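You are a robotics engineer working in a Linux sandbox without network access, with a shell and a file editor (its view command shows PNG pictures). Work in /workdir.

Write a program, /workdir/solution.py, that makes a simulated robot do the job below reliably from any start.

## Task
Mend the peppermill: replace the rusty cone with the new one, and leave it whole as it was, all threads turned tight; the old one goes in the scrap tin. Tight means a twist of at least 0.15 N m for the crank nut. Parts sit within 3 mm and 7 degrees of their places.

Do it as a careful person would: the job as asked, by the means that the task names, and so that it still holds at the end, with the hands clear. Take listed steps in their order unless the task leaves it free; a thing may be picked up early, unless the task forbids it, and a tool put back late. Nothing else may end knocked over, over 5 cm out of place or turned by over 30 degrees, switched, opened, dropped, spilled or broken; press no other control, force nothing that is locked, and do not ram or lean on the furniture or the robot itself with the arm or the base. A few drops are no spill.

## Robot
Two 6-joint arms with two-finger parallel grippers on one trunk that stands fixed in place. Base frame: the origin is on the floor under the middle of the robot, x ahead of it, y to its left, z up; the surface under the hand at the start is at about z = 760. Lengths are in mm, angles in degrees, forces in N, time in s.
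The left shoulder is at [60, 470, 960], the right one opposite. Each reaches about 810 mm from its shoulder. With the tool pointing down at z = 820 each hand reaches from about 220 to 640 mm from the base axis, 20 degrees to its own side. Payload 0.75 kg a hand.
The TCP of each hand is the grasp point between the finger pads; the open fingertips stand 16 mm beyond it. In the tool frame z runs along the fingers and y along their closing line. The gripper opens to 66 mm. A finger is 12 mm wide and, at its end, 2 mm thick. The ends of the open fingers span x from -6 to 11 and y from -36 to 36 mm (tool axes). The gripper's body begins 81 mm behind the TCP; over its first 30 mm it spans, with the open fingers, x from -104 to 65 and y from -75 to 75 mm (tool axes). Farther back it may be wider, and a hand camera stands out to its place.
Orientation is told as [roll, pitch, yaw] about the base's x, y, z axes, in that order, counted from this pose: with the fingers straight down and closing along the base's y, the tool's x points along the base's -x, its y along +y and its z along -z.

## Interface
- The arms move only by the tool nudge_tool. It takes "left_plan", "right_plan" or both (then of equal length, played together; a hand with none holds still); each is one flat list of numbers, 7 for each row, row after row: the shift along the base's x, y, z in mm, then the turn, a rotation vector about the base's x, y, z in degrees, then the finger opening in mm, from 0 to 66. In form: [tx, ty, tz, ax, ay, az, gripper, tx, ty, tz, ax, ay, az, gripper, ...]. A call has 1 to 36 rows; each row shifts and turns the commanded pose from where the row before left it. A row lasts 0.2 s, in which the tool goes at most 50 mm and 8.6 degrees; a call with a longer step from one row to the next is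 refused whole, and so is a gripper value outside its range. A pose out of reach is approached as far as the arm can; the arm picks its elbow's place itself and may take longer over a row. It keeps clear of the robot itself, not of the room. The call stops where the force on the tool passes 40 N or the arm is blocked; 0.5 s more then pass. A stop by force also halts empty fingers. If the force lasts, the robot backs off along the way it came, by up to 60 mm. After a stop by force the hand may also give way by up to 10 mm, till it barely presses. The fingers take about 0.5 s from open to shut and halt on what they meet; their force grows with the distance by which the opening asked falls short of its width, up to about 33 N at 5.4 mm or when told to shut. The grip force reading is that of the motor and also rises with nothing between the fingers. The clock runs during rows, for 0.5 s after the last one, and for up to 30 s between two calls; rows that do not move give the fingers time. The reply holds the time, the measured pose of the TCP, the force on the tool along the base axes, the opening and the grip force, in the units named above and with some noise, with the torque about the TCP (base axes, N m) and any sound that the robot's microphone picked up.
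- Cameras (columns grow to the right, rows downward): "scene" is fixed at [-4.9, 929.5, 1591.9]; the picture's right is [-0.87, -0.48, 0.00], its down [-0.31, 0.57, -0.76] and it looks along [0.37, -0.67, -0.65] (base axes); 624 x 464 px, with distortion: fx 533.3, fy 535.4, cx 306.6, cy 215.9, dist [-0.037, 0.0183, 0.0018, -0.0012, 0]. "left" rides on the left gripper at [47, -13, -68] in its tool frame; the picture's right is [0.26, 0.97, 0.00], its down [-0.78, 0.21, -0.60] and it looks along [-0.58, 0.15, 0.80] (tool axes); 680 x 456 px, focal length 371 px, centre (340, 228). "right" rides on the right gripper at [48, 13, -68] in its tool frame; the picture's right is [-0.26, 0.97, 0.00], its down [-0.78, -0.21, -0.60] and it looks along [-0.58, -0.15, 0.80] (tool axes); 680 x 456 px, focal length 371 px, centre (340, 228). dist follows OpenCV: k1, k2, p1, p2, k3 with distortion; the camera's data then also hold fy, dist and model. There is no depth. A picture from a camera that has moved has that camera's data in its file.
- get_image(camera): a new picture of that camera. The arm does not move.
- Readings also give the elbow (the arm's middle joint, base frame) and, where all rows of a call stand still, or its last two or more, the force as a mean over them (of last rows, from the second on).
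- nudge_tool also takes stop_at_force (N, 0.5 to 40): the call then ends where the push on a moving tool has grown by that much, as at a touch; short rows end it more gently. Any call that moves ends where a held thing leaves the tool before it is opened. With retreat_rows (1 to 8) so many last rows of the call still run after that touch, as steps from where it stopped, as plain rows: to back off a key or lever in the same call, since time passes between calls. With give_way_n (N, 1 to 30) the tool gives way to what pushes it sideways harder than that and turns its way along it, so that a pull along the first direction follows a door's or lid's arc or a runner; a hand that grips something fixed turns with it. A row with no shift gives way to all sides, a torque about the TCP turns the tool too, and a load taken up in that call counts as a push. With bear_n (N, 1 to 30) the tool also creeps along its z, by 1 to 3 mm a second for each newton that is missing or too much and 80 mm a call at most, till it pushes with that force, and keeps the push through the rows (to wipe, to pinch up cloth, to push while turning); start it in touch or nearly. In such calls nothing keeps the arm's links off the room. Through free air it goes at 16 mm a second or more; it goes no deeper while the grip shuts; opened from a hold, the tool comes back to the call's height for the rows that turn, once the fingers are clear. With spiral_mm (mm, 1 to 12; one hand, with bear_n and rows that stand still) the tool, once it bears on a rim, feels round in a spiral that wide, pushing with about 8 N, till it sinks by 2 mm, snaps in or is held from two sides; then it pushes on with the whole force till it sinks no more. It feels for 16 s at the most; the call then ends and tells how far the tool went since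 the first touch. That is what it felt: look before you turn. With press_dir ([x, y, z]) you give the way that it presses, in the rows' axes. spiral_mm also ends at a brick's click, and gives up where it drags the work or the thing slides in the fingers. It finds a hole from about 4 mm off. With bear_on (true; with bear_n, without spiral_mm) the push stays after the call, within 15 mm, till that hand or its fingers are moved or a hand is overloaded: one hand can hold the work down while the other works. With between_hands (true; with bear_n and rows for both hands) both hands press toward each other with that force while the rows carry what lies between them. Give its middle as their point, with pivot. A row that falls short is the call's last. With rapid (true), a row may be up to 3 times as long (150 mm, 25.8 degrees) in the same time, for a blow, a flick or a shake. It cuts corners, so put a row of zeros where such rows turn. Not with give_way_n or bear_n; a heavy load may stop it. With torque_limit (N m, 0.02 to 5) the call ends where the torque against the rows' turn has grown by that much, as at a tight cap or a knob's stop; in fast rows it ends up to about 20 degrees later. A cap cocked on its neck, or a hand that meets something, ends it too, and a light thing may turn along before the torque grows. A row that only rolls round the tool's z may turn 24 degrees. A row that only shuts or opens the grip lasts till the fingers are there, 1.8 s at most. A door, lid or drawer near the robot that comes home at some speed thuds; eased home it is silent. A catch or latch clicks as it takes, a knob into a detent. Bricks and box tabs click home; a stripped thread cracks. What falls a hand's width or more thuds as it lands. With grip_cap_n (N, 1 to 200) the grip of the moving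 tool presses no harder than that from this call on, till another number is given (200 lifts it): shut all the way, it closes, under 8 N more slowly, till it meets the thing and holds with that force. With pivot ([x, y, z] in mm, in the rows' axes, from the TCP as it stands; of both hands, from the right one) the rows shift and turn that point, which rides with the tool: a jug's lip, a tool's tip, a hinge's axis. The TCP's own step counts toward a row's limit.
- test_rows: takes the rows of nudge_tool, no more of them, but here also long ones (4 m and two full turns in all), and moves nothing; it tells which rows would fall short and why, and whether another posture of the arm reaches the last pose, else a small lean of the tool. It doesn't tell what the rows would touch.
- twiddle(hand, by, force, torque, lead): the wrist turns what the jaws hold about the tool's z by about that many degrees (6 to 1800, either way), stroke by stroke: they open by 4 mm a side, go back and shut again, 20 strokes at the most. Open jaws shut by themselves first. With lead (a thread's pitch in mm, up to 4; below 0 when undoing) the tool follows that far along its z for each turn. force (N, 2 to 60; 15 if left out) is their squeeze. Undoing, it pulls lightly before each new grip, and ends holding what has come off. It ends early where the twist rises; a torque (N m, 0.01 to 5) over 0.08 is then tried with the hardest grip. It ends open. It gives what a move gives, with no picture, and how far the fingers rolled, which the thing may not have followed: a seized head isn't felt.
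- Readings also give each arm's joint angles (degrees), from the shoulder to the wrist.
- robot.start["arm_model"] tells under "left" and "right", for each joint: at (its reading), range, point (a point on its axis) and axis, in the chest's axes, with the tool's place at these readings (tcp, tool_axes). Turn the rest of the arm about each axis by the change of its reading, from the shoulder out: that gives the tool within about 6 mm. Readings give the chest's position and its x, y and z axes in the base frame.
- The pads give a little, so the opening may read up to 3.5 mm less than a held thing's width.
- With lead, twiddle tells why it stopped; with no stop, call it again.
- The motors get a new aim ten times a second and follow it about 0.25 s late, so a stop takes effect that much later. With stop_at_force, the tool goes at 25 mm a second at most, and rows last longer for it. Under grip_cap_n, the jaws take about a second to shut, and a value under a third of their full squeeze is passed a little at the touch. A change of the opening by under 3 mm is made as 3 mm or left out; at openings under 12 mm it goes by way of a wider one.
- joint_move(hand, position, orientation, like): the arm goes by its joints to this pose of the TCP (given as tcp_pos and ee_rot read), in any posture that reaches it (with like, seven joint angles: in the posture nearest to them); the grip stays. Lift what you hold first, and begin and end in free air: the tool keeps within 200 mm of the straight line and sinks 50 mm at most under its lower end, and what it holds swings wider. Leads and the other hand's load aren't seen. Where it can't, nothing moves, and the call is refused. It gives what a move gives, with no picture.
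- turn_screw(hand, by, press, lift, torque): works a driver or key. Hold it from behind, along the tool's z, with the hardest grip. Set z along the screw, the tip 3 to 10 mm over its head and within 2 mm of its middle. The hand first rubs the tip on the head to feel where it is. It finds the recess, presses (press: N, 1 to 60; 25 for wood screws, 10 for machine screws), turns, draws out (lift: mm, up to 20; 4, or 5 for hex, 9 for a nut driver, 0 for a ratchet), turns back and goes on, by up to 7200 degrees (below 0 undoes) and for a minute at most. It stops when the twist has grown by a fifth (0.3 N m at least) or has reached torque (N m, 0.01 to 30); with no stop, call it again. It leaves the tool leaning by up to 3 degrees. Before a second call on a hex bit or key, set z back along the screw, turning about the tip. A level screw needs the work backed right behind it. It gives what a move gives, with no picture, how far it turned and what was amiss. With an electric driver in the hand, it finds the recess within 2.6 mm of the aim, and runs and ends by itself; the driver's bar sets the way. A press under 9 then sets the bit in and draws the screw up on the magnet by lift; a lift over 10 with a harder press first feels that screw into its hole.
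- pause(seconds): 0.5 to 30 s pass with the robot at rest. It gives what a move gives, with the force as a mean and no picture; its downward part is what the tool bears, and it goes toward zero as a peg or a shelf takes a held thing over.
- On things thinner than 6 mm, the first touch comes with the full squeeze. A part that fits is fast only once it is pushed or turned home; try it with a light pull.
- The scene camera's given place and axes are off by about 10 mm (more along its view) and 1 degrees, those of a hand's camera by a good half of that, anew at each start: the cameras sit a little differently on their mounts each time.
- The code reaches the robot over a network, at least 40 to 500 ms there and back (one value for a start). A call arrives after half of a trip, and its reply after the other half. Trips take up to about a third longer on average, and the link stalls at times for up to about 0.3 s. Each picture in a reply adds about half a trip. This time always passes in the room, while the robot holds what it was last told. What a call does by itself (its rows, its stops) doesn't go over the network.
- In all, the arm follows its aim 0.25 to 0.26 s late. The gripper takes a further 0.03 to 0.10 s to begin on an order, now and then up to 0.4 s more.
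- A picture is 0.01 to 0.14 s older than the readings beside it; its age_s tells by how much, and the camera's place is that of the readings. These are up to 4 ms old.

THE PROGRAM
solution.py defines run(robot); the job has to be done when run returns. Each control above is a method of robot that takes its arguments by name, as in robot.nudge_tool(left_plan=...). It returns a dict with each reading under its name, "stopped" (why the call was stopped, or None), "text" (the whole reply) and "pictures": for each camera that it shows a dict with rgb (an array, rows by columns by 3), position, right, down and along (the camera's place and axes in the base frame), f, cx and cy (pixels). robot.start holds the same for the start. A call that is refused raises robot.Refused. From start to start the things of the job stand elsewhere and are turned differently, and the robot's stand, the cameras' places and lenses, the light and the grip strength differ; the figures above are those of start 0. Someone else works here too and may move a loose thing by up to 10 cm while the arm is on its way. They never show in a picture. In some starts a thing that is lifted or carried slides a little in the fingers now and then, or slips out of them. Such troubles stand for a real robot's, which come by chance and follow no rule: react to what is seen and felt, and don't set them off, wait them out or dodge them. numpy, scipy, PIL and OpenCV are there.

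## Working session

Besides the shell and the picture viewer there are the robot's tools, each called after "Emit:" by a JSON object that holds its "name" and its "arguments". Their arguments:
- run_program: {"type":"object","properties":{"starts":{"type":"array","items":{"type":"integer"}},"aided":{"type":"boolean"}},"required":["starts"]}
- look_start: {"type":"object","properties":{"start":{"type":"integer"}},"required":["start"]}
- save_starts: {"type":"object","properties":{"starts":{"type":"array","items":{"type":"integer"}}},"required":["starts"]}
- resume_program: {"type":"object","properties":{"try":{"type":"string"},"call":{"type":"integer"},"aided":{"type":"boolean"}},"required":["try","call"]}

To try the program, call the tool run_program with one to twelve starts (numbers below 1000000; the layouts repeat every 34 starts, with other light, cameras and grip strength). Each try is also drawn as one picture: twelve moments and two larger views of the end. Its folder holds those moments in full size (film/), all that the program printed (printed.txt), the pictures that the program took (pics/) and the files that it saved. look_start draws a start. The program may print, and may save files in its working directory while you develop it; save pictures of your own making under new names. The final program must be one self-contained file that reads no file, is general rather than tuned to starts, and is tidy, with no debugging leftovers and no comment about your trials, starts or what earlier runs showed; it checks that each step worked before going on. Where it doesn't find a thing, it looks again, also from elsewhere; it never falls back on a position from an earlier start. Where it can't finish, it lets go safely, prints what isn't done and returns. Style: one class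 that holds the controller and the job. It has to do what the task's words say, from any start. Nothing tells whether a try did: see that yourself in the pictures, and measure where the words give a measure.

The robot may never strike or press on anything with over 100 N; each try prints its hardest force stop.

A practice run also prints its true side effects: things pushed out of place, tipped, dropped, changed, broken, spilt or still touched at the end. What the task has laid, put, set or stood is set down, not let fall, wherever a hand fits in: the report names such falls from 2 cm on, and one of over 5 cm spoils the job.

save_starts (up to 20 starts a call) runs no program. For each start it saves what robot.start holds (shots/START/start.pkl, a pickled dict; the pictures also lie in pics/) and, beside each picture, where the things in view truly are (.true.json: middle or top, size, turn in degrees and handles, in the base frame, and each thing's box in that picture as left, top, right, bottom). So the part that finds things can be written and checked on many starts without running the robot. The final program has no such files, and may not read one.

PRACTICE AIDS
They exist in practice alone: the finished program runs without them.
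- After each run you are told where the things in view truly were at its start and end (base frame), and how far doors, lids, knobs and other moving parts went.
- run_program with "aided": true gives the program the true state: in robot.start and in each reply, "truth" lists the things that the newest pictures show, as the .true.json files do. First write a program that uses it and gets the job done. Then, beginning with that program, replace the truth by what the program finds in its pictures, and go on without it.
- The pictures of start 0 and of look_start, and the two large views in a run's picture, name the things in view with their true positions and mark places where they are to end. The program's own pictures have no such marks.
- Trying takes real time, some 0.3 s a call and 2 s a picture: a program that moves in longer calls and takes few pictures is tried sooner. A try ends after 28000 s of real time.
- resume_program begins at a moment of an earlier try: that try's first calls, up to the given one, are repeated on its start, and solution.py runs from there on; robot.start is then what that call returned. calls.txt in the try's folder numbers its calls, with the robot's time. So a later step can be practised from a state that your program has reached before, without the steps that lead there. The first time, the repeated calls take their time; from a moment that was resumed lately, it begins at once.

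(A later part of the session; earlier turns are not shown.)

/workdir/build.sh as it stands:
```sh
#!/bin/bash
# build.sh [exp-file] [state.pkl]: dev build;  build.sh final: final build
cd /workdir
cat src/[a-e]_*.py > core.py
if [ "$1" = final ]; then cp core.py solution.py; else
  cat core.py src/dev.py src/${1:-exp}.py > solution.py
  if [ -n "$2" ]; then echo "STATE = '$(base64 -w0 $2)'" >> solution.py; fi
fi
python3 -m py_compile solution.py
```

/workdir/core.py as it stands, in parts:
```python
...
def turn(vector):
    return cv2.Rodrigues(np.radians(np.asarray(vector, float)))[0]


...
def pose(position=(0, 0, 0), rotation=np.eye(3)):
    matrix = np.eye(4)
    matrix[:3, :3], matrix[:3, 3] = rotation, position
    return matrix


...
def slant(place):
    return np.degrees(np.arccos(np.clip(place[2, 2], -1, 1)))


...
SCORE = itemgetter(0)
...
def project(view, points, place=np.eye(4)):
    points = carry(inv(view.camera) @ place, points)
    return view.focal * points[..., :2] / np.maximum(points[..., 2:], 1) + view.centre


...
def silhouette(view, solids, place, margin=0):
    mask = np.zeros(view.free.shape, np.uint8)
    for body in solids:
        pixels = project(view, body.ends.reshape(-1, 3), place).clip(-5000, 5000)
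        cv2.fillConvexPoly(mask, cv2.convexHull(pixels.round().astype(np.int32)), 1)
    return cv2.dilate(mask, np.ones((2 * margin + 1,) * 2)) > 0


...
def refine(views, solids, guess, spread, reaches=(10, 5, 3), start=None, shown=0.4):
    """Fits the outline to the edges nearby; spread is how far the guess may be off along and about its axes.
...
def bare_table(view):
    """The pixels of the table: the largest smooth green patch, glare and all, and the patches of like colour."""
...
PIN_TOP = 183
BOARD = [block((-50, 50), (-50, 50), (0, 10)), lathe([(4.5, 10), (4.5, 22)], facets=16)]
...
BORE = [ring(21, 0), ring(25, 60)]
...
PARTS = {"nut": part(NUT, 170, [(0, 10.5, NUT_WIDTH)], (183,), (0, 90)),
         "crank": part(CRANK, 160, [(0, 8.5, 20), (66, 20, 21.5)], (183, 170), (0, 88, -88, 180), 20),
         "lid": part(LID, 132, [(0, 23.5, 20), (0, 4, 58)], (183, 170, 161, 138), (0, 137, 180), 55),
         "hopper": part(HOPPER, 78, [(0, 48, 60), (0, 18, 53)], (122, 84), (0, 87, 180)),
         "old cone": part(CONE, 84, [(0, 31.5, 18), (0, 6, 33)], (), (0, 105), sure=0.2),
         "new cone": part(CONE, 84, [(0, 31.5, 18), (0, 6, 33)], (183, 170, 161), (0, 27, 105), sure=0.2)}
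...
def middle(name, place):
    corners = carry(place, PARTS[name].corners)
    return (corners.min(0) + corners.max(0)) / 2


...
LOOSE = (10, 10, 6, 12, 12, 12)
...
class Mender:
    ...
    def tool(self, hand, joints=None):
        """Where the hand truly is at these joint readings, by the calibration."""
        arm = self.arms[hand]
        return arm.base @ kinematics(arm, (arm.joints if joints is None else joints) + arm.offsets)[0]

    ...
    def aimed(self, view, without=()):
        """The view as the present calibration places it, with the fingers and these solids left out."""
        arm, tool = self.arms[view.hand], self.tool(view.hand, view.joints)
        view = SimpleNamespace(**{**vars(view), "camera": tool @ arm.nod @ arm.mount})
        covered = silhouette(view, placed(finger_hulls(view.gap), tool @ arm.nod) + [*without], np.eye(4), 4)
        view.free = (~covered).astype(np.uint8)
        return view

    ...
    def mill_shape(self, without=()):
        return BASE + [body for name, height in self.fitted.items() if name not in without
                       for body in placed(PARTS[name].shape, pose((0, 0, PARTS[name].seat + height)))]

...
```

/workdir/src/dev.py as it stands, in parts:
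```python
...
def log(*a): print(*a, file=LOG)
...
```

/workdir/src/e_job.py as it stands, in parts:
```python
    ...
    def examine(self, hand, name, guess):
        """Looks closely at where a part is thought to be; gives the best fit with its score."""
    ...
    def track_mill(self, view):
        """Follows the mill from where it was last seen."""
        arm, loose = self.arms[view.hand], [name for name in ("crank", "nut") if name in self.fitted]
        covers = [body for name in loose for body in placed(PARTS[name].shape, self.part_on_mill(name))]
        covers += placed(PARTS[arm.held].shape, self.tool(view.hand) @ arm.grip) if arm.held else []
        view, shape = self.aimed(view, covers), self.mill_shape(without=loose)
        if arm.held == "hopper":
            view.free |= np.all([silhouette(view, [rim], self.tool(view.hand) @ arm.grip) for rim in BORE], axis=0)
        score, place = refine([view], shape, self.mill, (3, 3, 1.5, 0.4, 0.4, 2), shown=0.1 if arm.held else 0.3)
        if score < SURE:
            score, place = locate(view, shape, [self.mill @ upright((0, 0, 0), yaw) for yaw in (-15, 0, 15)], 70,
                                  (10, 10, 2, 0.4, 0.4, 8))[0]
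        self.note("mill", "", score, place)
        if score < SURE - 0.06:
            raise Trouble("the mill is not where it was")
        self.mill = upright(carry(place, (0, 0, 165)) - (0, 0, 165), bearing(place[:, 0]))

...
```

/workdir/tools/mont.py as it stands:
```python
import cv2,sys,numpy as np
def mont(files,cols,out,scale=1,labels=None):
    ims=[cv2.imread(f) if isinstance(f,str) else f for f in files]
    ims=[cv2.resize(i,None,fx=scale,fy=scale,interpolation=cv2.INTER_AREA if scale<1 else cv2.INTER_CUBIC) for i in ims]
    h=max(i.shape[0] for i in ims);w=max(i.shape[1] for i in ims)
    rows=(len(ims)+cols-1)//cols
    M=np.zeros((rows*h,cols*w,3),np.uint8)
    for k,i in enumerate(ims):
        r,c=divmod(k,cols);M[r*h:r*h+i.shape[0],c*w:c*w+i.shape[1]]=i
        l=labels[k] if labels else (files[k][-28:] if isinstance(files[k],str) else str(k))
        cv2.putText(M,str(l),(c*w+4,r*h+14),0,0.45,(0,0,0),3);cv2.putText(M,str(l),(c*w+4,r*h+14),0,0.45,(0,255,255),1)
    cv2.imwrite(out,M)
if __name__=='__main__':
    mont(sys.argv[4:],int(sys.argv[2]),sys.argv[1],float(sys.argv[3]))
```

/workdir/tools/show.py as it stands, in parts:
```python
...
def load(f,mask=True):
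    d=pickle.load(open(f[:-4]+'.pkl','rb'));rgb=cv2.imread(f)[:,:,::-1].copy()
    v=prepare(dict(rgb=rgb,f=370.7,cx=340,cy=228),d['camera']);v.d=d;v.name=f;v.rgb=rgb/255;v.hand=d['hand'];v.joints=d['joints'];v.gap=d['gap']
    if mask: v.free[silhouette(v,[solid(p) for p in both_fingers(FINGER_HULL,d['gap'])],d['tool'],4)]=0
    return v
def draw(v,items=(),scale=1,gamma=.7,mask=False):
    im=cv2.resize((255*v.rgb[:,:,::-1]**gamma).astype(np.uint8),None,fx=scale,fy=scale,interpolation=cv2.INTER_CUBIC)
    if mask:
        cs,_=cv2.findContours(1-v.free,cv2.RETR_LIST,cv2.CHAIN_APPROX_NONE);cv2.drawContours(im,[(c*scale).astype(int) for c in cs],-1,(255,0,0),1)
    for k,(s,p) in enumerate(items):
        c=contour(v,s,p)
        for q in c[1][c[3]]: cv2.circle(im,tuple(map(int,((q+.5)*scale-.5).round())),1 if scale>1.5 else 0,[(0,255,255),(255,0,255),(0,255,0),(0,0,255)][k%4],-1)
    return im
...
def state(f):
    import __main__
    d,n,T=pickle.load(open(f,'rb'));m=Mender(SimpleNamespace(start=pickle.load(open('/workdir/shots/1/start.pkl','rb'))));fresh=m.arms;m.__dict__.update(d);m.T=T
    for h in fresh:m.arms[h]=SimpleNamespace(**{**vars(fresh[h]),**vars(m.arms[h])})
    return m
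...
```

```bash
cd /workdir; grep -A34 "INJECTED DROP crank" runs/038_start32/log.txt | grep -v "saved" | cut -c1-140 | head -40;  echo; grep -A75 -m1 "INJECTED DROP crank" runs/038_start10/log.txt | grep -v "saved\|closed\| mill " | cut -c1-140
```

```text
#267 INJECTED DROP crank at [-17.1  36.4 233.9]
  #268 nudge_tool ['heard: thud']
#270 TROUBLE injected drop
#276 mill  0.48 [ 0.3 -0.6  0.7  0.2  0.1  0.1]
#279 mill  0.51 [-0.4  1.5 -0.4  0.4  0.1  0. ]
#288 closed lid 0.00 err [-0.   0.1  2.   0.3 -0.1 -0.2] F [-8.7, 8.9, -0.2] gap 18.6
#290 mill  0.68 [-0.6  0.4 -0.3 -0.1  0.1 -0.3]
#292 grip lid 0.60 [-0.5  0.5  0.5  0.3  0.2 -0.6]
#294 grip lid 0.55 [ 0.1 -0.  -0.1 -0.  -0.  -0.4]
#298 down lid 0.00 err [ 0.8  0.2 -0.2 -0.1 -0.3 -0.2] F [0.6, 0.0, 2.6] gap 18.6
#304 mill  0.54 [-0.2 -0.3 -0.7  0.   0.1  0.2]
#312 closed hopper 0.00 err [0.1 0.5 0.  0.  0.1 0.3] F [8.4, -8.4, 3.9] gap 58.7
#314 mill  0.27 [-0.4 -0.   0.6 -0.1  0.   0. ]
#314 TROUBLE the mill is not where it was
#316 grip hopper 0.66 [ 1.4 -0.2  0.1 -0.7 -2.   0.1]
#320 down hopper 0.00 err [ 2.3 -1.  -0.4 -0.2 -0.4  0.1] F [1.9, -1.2, 5.0] gap 58.7
#327 mill  0.42 [0.7 0.  0.9 0.1 0.2 0.1]
#330 mill  0.33 [-1.1  0.6 -0.3  0.   0.1 -0.2]
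#339 closed old cone 0.00 err [ 0.4 -0.3  0.9 -0.2  0.1  0. ] F [0.0, 0.1, -0.8] gap 18.2
#341 mill  0.50 [-0.7  0.2 -0.4  0.   0.2  0.1]
#343 grip old cone 0.32 [ -0.4   0.4   1.5   0.1  -0.8 -12.3]
#345 grip old cone 0.35 [ 0.  -0.1  0.2 -0.2 -0.2 -0. ]
#348 down old cone 0.00 err [ 1.2 -0.7  0.8 -0.2 -0.2  0.2] F [-3.2, 6.2, 5.2] gap 18.2
#357 tin  0.52 [ 509.7 -153.5  749.8] yaw 84 tilt 1
#362 examine old cone 0.39 [358.9 -14.7 756.5] yaw -109 tilt 1
#365 hover old cone 0.32 [358.4 -15.5 758.7] yaw -109 tilt 0
#370 closed old cone 0.00 err [-0.7 -0.3 -1.8 -0.1  0.  -0. ] F [1.7, 3.5, 0.0] gap 18.2
#372 grip old cone 0.40 [-0.5  0.   0.1  0.  -0.4  0. ]
#374 grip old cone 0.39 [ 0.   0.  -0.1  0.   0.1  0.1]

#460 INJECTED DROP crank at [-148.4  193.6  126.2]
  #461 nudge_tool ['heard: thud']
#463 TROUBLE injected drop
#474 examine crank 0.28 [329.5 296.8 769.3] yaw 93 tilt 76
#484 examine crank 0.30 [315.2 391.1 775.3] yaw -84 tilt 76
#488 examine crank 0.00 [436.3 733.2 819.1] yaw 13 tilt 173
#500 examine crank 0.27 [347.4 303.8 770.6] yaw 6 tilt 89
#500 TROUBLE the crank was not found
#506 shaft crank 0.14 [-0.1  0.1 10.7 10.6 -2.4  5.4]
#519 examine crank 0.26 [348.2 304.  769.4] yaw 6 tilt 90
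#519 TROUBLE the crank was not found
#525 shaft crank 0.08 [ 0.1  0.1 -0.2  9.5 -1.3  1.3]
#538 examine crank 0.47 [302.  405.3 769.6] yaw -98 tilt 91
#541 hover crank 0.39 [301.9 404.5 769.2] yaw -98 tilt 91
#548 grip crank 0.29 [ 0.2  1.  -0.   0.8 -0.   0.1]
#549 INJECTED DROP crank at [-117.1  172.6   53.3]
#552 TROUBLE injected drop
#563 examine crank 0.27 [323.5 312.3 773.7] yaw 88 tilt 72
#573 examine crank 0.45 [320.1 294.1 768.6] yaw 128 tilt 90
#576 hover crank 0.45 [319.  295.9 767.7] yaw 128 tilt 90
#585 grip crank 0.44 [ 0.5 -1.4 -0.7  0.6  0.9 -0.5]
#586 INJECTED DROP crank at [-216.4  183.    78.4]
#589 TROUBLE injected drop
#600 examine crank 0.29 [331.1 293.6 767.8] yaw 95 tilt 76
#610 examine crank 0.29 [194.9 290.1 775.8] yaw -90 tilt 84
#614 examine crank 0.32 [315.1 391.3 775.2] yaw -84 tilt 76
#626 examine crank 0.23 [408.6 310.4 769.9] yaw -174 tilt 89
#626 TROUBLE the crank was not found
#632 shaft crank 0.08 [ 0.   0.   0.   9.1 -1.2  0.8]
#645 examine crank 0.22 [404.4 310.2 770.6] yaw -173 tilt 90
#649 examine crank 0.45 [193.9 319.3 767.6] yaw -23 tilt 90
#652 hover crank 0.50 [193.1 319.4 767.7] yaw -23 tilt 90
#661 grip crank 0.45 [-1.5  0.4 -0.4  1.1 -0.4 -0.1]
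#663 grip crank 0.44 [ 2.3  0.9 -2.3 -2.3  1.3 -2.4]
#667 down crank 0.00 err [-1.4  0.2 -1.5  0.2  0.2  0.3] F [1.3, -0.5, 5.4] gap 20.5
#675 examine crank 0.45 [248.5 352.1 767.7] yaw -33 tilt 91
#678 hover crank 0.49 [246.6 352.3 769.1] yaw -33 tilt 91
#685 grip crank 0.29 [ 0.3  1.6 -1.8  0.5 -2.7 -1.4]
#688 grip crank 0.37 [ 0.8 -1.1  0.  -0.1  1.4  0.7]
#691 down crank 0.00 err [-0.5  0.5 -0.8  0.1  0.3 -0. ] F [0.2, 0.0, 4.1] gap 20.4
#699 examine crank 0.43 [252.  273.3 769.9] yaw 95 tilt 90
#702 hover crank 0.43 [251.3 274.9 768.3] yaw 95 tilt 90
#709 grip crank 0.40 [-0.2 -0.6 -0.8  0.9 -0.2 -0.2]
#711 grip crank 0.53 [-0.1  0.1 -0.1 -0.3  0.5  0.2]
#714 down crank 0.00 err [ 0.7  0.3 -1.5 -0.1  0.   0.3] F [-1.4, 0.6, 3.4] gap 20.4
#722 examine crank 0.50 [258.8 371.2 760.1] yaw -79 tilt 1
#725 hover crank 0.52 [258.5 370.6 759.6] yaw -78 tilt 0
```

```bash
cd /workdir; grep -n "crank\|TROUBLE" runs/038_start32/log.txt | grep -v "saved\|shaft" | cut -c1-110 | sed -n '5,40p'; cd runs/038_start10; ls v4[6-9]*.png v50*.png | tr '\n' ' '; cd ../..; python3 tools/mont.py v/a.png 3 0.7 $(ls runs/038_start10/v4[7-9]*.png | head -12)
```

```text
75:#314 TROUBLE the mill is not where it was
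132:#509 TROUBLE injected drop
139:#522 examine crank 0.01 [417.2 158.5 783.7] yaw 15 tilt 177
140:#532 examine crank 0.13 [623.5  48.4 803.1] yaw 83 tilt 139
141:#536 examine crank 0.19 [737.2 510.3 784.4] yaw -178 tilt 89
142:#548 examine crank 0.23 [694.1 644.  772.7] yaw 0 tilt 81
143:#552 examine crank 0.20 [610.2 140.4 775.5] yaw -76 tilt 91
144:#556 examine crank 0.27 [395.4 391.2 782.5] yaw 71 tilt 63
145:#556 TROUBLE the crank was not found
151:#575 examine crank 0.30 [407.  406.3 761.9] yaw 78 tilt 80
152:#579 examine crank 0.21 [476.  369.8 770.2] yaw 167 tilt 70
153:#583 examine crank 0.20 [632.6  73.6 797. ] yaw 89 tilt 150
154:#583 TROUBLE the crank was not found
160:#602 examine crank 0.30 [406.1 407.1 764. ] yaw 77 tilt 81
161:#606 examine crank 0.39 [699.3 643.8 775.7] yaw 0 tilt 81
162:#610 examine crank 0.29 [639.6  20.5 769.3] yaw 104 tilt 93
163:#610 TROUBLE the hand cannot get at the crank
167:#619 examine crank 0.34 [706.8 644.  775.3] yaw -0 tilt 81
168:#637 examine crank 0.25 [395.7 390.7 782.5] yaw 71 tilt 64
169:#641 examine crank 0.20 [413.7 394.3 781.2] yaw -15 tilt 79
170:#645 examine crank 0.19 [600.5 141.3 771.8] yaw -68 tilt 100
171:#645 TROUBLE the crank was not found
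177:#664 examine crank 0.30 [401.3 386.5 764.8] yaw 76 tilt 81
178:#668 examine crank 0.15 [665.1  46.9 784.9] yaw 137 tilt 80
179:#672 examine crank 0.21 [415.6 392.  776.5] yaw -14 tilt 82
180:#672 TROUBLE the crank was not found
186:#691 examine crank 0.09 [471.7 368.4 782.1] yaw 160 tilt 108
187:#695 examine crank 0.41 [698.8 643.8 775.2] yaw 0 tilt 81
188:#699 examine crank 0.17 [636.4 143.1 800.5] yaw -98 tilt 148
189:#699 TROUBLE the hand cannot get at the crank
193:#708 examine crank 0.35 [721.7 642.3 784. ] yaw 1 tilt 81
194:#719 examine crank 0.18 [767.6 476.9 772.4] yaw 179 tilt 23
195:#731 examine crank 0.24 [695.4 643.7 776.5] yaw -0 tilt 81
196:#735 examine crank 0.10 [504.6 474.  769.6] yaw 163 tilt 94
197:#739 examine crank 0.18 [412.8 392.4 766.4] yaw -17 tilt 101
198:#739 TROUBLE the crank was not found
v469.png v472.png v474.png v476.png v478.png v480.png v482.png v484.png v486.png v488.png v490.png v492.png v494.png v496.png v498.png v500.png v504.png v506.png v509.png 
```

View /workdir/v/a.png

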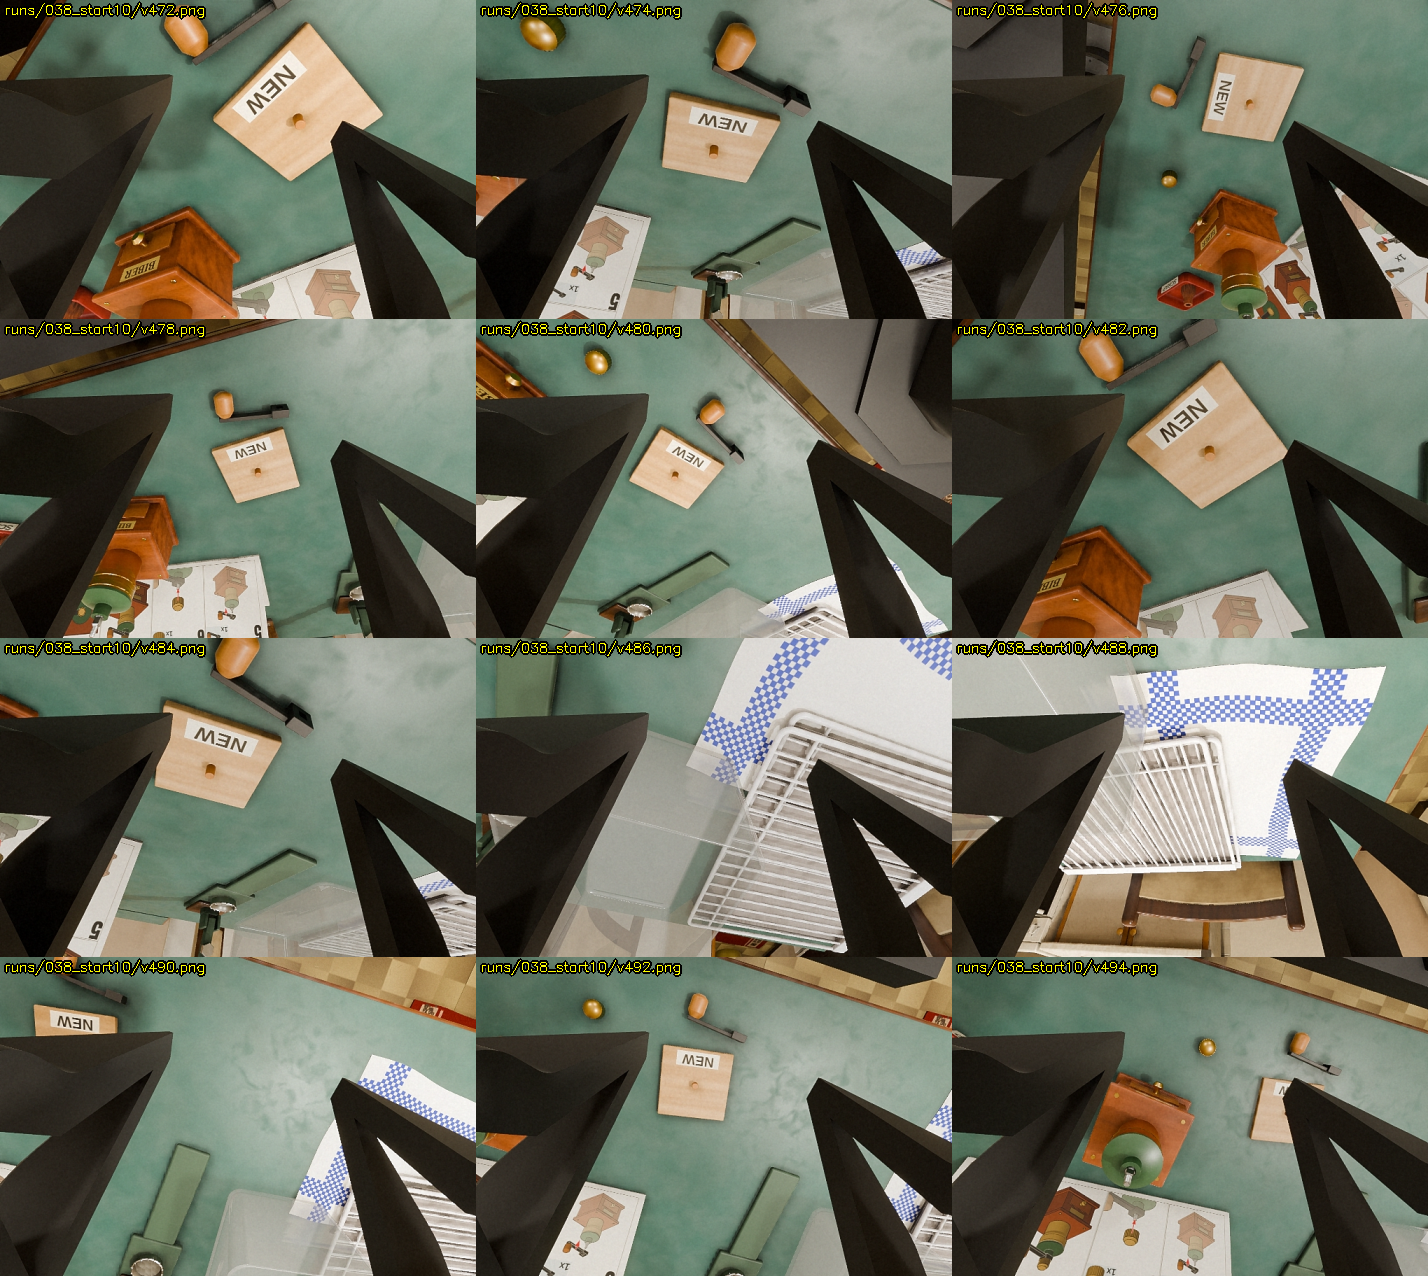

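```bash
cd /workdir; python3 - <<'E'
def sub(f,a,b,n=1):
    s=open(f).read(); assert s.count(a)==n,(f,a,s.count(a)); open(f,'w').write(s.replace(a,b))
sub('src/e_job.py','''        view, shape = self.aimed(view, covers), self.mill_shape(without=loose)
        if arm.held == "hopper":
            view.free |= np.all([silhouette(view, [rim], self.tool(view.hand) @ arm.grip) for rim in BORE], axis=0)
''','''        view, shape = self.aimed(view, covers), self.mill_shape(without=loose)
        if arm.held == "hopper" and (self.tool(view.hand) @ arm.grip - self.mill)[2, 3] > PIN_TOP - 30:
            view.free |= np.all([silhouette(view, [rim], self.tool(view.hand) @ arm.grip) for rim in BORE], axis=0)
''')
E
./build.sh exp_drop
cat > tools/exam.py <<'E'
# exam.py part-of-two: refits all logged examines, caches them
from show import *
import re,os
TN={'nut':'crank nut','crank':'mill crank','lid':'hopper lid','hopper':'brass hopper','new cone':'new cone','old cone':'rusty cone'}
def cases():
    out=[]
    for r in sorted(glob.glob('runs/03[5789]_start*')):
        seen=[]
        for l in open(r+'/log.txt'):
            g=re.match(r'#(\d+) examine (\D+) ([\d.]+) \[(.*)\] yaw (-?\d+) tilt (\d+)',l)
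            if not g: continue
            p=np.array(g[4].split(),float);name=g[2]
            if any(name==a and norm(p-q)<12 for a,q in seen): continue
            seen.append((name,p)); out.append((r,int(g[1]),name,float(g[3]),p,float(g[5]),float(g[6])))
    return out
def setup(r,n):
    vs=sorted(int(os.path.basename(f)[1:-4]) for f in glob.glob(r+'/v*.png')); vs=[k for k in vs if k<=n][-2:]
    st=sorted(int(os.path.basename(f)[6:-4]) for f in glob.glob(r+'/state_*.pkl')); m=state(r+'/state_%d.pkl'%[k for k in st if k<=n][-1])
    views=[load(r+'/v%03d.png'%k) for k in vs]; m.places=views[-1].d['places']; m.fitted=views[-1].d['fitted']
    return m,views
if __name__=='__main__':
    C=cases()[int(sys.argv[1])::2]; out=[]
    for r,n,name,s,p,yaw,tilt in C:
        m,views=setup(r,n); m.close_views=lambda *a:views
        best=max((refine(views,PARTS[name].shape,pose(p,turn([0,0,yaw])@turn([t,0,0])),LOOSE) for t in {tilt,-tilt}),key=SCORE)
        if best[0]<s-.04: best=max(best,m.examine(views[0].hand,name,best[1]),key=SCORE)
        T=views[-1].d['truth'].get(TN[name]); dist=norm(middle(name,best[1])[:2]-np.array(T['centre'])[:2]) if T else 999
        out.append((r,n,name,s,best,dist)); pickle.dump(out,open('/tmp/exam%s.pkl'%sys.argv[1],'wb'))
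    print(len(out))
E
(timeout 570 python3 tools/exam.py 0 & timeout 570 python3 tools/exam.py 1; wait) 2>&1 | tail
```

```text
135
135
```

```bash
cd /workdir; cat > tools/exam2.py <<'E'
from exam import *
def ground_mask(m,view):
    g=bare_table(view)
    if m.board is not None:
        top=silhouette(view,BOARD[:1],m.board,4)&(view.free>0)&~g
        if top.sum()>300:
            lab=cv2.GaussianBlur(view.lab,(0,0),1.5)
            g=g|(top&(norm((lab-np.median(lab[top],axis=0))*(.6,1,1),axis=2)<9))
    return g
def contrast(m,views,shape,place):
    o=np.zeros(4)
    for v in views:
        g=ground_mask(m,v);inside=silhouette(v,shape,place);f=v.free>0
        ringm=silhouette(v,shape,place,12)&~silhouette(v,shape,place,4)&f; inside=ndimage.binary_erosion(inside,iterations=2)&f
        o+=[g[ringm].sum(),ringm.sum(),g[inside].sum(),inside.sum()]
    return o[0]/max(o[1],1),o[2]/max(o[3],1)
if __name__=='__main__':
  R=pickle.load(open('/tmp/exam0.pkl','rb'))+pickle.load(open('/tmp/exam1.pkl','rb'));out=[]
  for r,n,name,s,(s2,p),dist in R:
    m,views=setup(r,n)
    out.append((name,r[5:],n,s,s2,slant(p),dist,*contrast(m,views,PARTS[name].shape,p)))
  pickle.dump(out,open('/tmp/exam_c.pkl','wb'))
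  for name in PARTS:
    print(name)
    X=[o for o in out if o[0]==name]
    up=[o for o in X if o[6]<35 and o[5]<10 and o[4]>1.4*PARTS[name].sure]
    print('  upright true',len(up),'score min %.2f'%min(o[4] for o in up),'contrast',np.sort([o[7]-o[8] for o in up])[:6])
    for o in sorted(X,key=lambda o:-o[4]):
        if o not in up and (o[4]>.85*PARTS[name].sure or o[6]<35): print('  ','T' if o[6]<35 else ' ',o[1],o[2],'%.2f %.2f tilt %3d d %3d  ring %.2f in %.2f'%o[3:])
E
python3 tools/exam2.py
```

```text
nut
  upright true 17 score min 0.59 contrast [0.81 0.9  0.9  0.91 0.91 0.91]
   T 037_start27 567 0.41 0.41 tilt  92 d  17  ring 0.53 in 0.00
     037_start27 587 0.31 0.31 tilt 108 d 254  ring 0.49 in 0.16
     037_start27 591 0.25 0.27 tilt  96 d 232  ring 0.69 in 0.23
     037_start27 837 0.26 0.26 tilt 108 d 239  ring 0.65 in 0.20
crank
  upright true 17 score min 0.46 contrast [0.79 0.88 0.91 0.93 0.94 0.94]
   T 038_start10 538 0.47 0.47 tilt  90 d   3  ring 0.91 in 0.00
   T 038_start22 699 0.45 0.45 tilt  89 d   5  ring 0.91 in 0.12
   T 038_start10 649 0.45 0.45 tilt  90 d   6  ring 0.52 in 0.00
   T 038_start10 675 0.45 0.44 tilt  90 d   9  ring 0.75 in 0.00
   T 038_start10 699 0.43 0.43 tilt  90 d   2  ring 0.82 in 0.00
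   T 038_start22 689 0.11 0.41 tilt  90 d   6  ring 0.97 in 0.11
   T 038_start10 439 0.40 0.40 tilt   1 d   5  ring 0.94 in 0.00
   T 038_start32 610 0.29 0.37 tilt  91 d  17  ring 0.94 in 0.10
   T 035_start17 432 0.37 0.37 tilt   1 d   9  ring 0.95 in 0.00
     038_start32 708 0.35 0.36 tilt  80 d 647  ring 0.68 in 0.63
     038_start32 619 0.34 0.34 tilt  80 d 645  ring 0.67 in 0.50
     038_start10 484 0.30 0.31 tilt  76 d  60  ring 0.74 in 0.41
     035_start17 464 0.36 0.31 tilt  77 d 125  ring 0.70 in 0.50
     038_start32 575 0.30 0.31 tilt  79 d 444  ring 0.70 in 0.52
     038_start32 664 0.30 0.30 tilt  81 d 427  ring 0.72 in 0.41
     038_start10 610 0.29 0.30 tilt  86 d  39  ring 0.41 in 0.38
     035_start17 444 0.29 0.29 tilt  78 d 122  ring 0.70 in 0.37
     038_start10 500 0.27 0.28 tilt  91 d 128  ring 0.96 in 0.76
     038_start10 474 0.28 0.28 tilt  76 d  82  ring 0.73 in 0.47
     038_start32 1015 0.27 0.26 tilt  82 d 471  ring 0.72 in 0.46
   T 038_start10 563 0.27 0.13 tilt  63 d  31  ring 0.62 in 0.49
lid
  upright true 17 score min 0.45 contrast [0.81 0.83 0.84 0.84 0.85 0.85]
hopper
  upright true 22 score min 0.44 contrast [0.65 0.74 0.78 0.79 0.81 0.81]
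     037_start29 783 0.36 0.36 tilt  75 d 345  ring 0.40 in 0.41
     037_start29 639 0.32 0.32 tilt  89 d 314  ring 0.78 in 0.74
   T 037_start29 643 0.31 0.31 tilt  85 d   3  ring 0.42 in 0.00
     037_start29 847 0.28 0.28 tilt  89 d 323  ring 0.83 in 0.89
     037_start29 670 0.27 0.27 tilt  98 d 289  ring 0.88 in 0.67
   T 037_start29 647 0.09 0.09 tilt  91 d  23  ring 0.42 in 0.22
   T 037_start29 728 0.11 0.09 tilt  80 d  24  ring 0.38 in 0.23
old cone
  upright true 40 score min 0.30 contrast [0. 0. 0. 0. 0. 0.]
   T 038_start33 339 0.28 0.28 tilt   1 d  10  ring 0.00 in 0.00
new cone
  upright true 18 score min 0.29 contrast [0.28 0.31 0.32 0.34 0.37 0.39]
   T 038_start4 50 0.39 0.37 tilt 103 d   7  ring 0.79 in 0.00
   T 037_start24 50 0.37 0.37 tilt  24 d   5  ring 0.80 in 0.04
   T 035_start19 64 0.35 0.35 tilt  25 d   7  ring 0.74 in 0.03
   T 038_start22 50 0.30 0.30 tilt  28 d   7  ring 0.61 in 0.17
   T 035_start22 48 0.29 0.29 tilt  28 d   7  ring 0.62 in 0.18
   T 037_start27 50 0.29 0.29 tilt  25 d  10  ring 0.66 in 0.18
   T 038_start32 50 0.26 0.26 tilt   1 d  11  ring 0.67 in 0.01
     038_start32 74 0.23 0.25 tilt 101 d  66  ring 0.69 in 0.22
   T 038_start22 548 0.25 0.25 tilt   0 d   5  ring 0.98 in 0.51
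     037_start28 504 0.24 0.24 tilt 104 d 100  ring 0.61 in 0.26
   T 035_start19 382 0.24 0.24 tilt   1 d   5  ring 0.97 in 0.57
     038_start22 562 0.22 0.22 tilt 101 d 113  ring 0.55 in 0.29
     035_start19 414 0.21 0.22 tilt 102 d 118  ring 0.52 in 0.24
     037_start29 50 0.20 0.20 tilt 103 d  58  ring 0.47 in 0.26
     038_start32 416 0.19 0.20 tilt 100 d  74  ring 0.61 in 0.57
     035_start19 390 0.19 0.20 tilt 104 d 103  ring 0.58 in 0.52
     035_start19 406 0.19 0.20 tilt  98 d  73  ring 0.71 in 0.56
     037_start28 758 0.18 0.19 tilt 121 d 101  ring 0.72 in 0.24
     035_start19 394 0.19 0.19 tilt 105 d 138  ring 0.68 in 0.74
     038_start32 58 0.18 0.18 tilt 105 d  65  ring 0.65 in 0.60
     038_start32 54 0.18 0.18 tilt 101 d  68  ring 0.69 in 0.55
     035_start38 318 0.15 0.17 tilt  43 d 426  ring 0.11 in 0.00
   T 037_start28 390 0.17 0.17 tilt 100 d   4  ring 0.39 in 0.00
   T 037_start28 697 0.15 0.16 tilt 120 d  14  ring 0.28 in 0.00
   T 037_start28 844 0.15 0.11 tilt 125 d   5  ring 0.21 in 0.00
```

```bash
cd /workdir; cat > /tmp/x.py <<'E'
import sys; sys.path.insert(0,'/workdir/tools')
from exam2 import *
R=pickle.load(open('/tmp/exam0.pkl','rb'))+pickle.load(open('/tmp/exam1.pkl','rb'));ims=[];lab=[]
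for key in ('038_start22 548','035_start19 382','038_start32 50','038_start32 74','037_start27 50','038_start32 708'):
    r,n,name,s,(s2,p),dist=[x for x in R if '%s %d'%(x[0][5:],x[1])==key][0]
    m,views=setup(r,n)
    for v in views:
        c=project(v,middle(name,p)).astype(int).clip(75,(605,381));box=np.s_[c[1]-75:c[1]+75,c[0]-75:c[0]+75]
        a=draw(v);g=ground_mask(m,v);b=draw(v,[(PARTS[name].shape,p)]);b[g]=b[g]//2+np.uint8((100,0,0))
        ims+=[a[box],b[box]];lab+=[key,'']
mont(ims,8,'v/a.png',1.25,lab)
E
python3 /tmp/x.py
```

```text
(no output)
```

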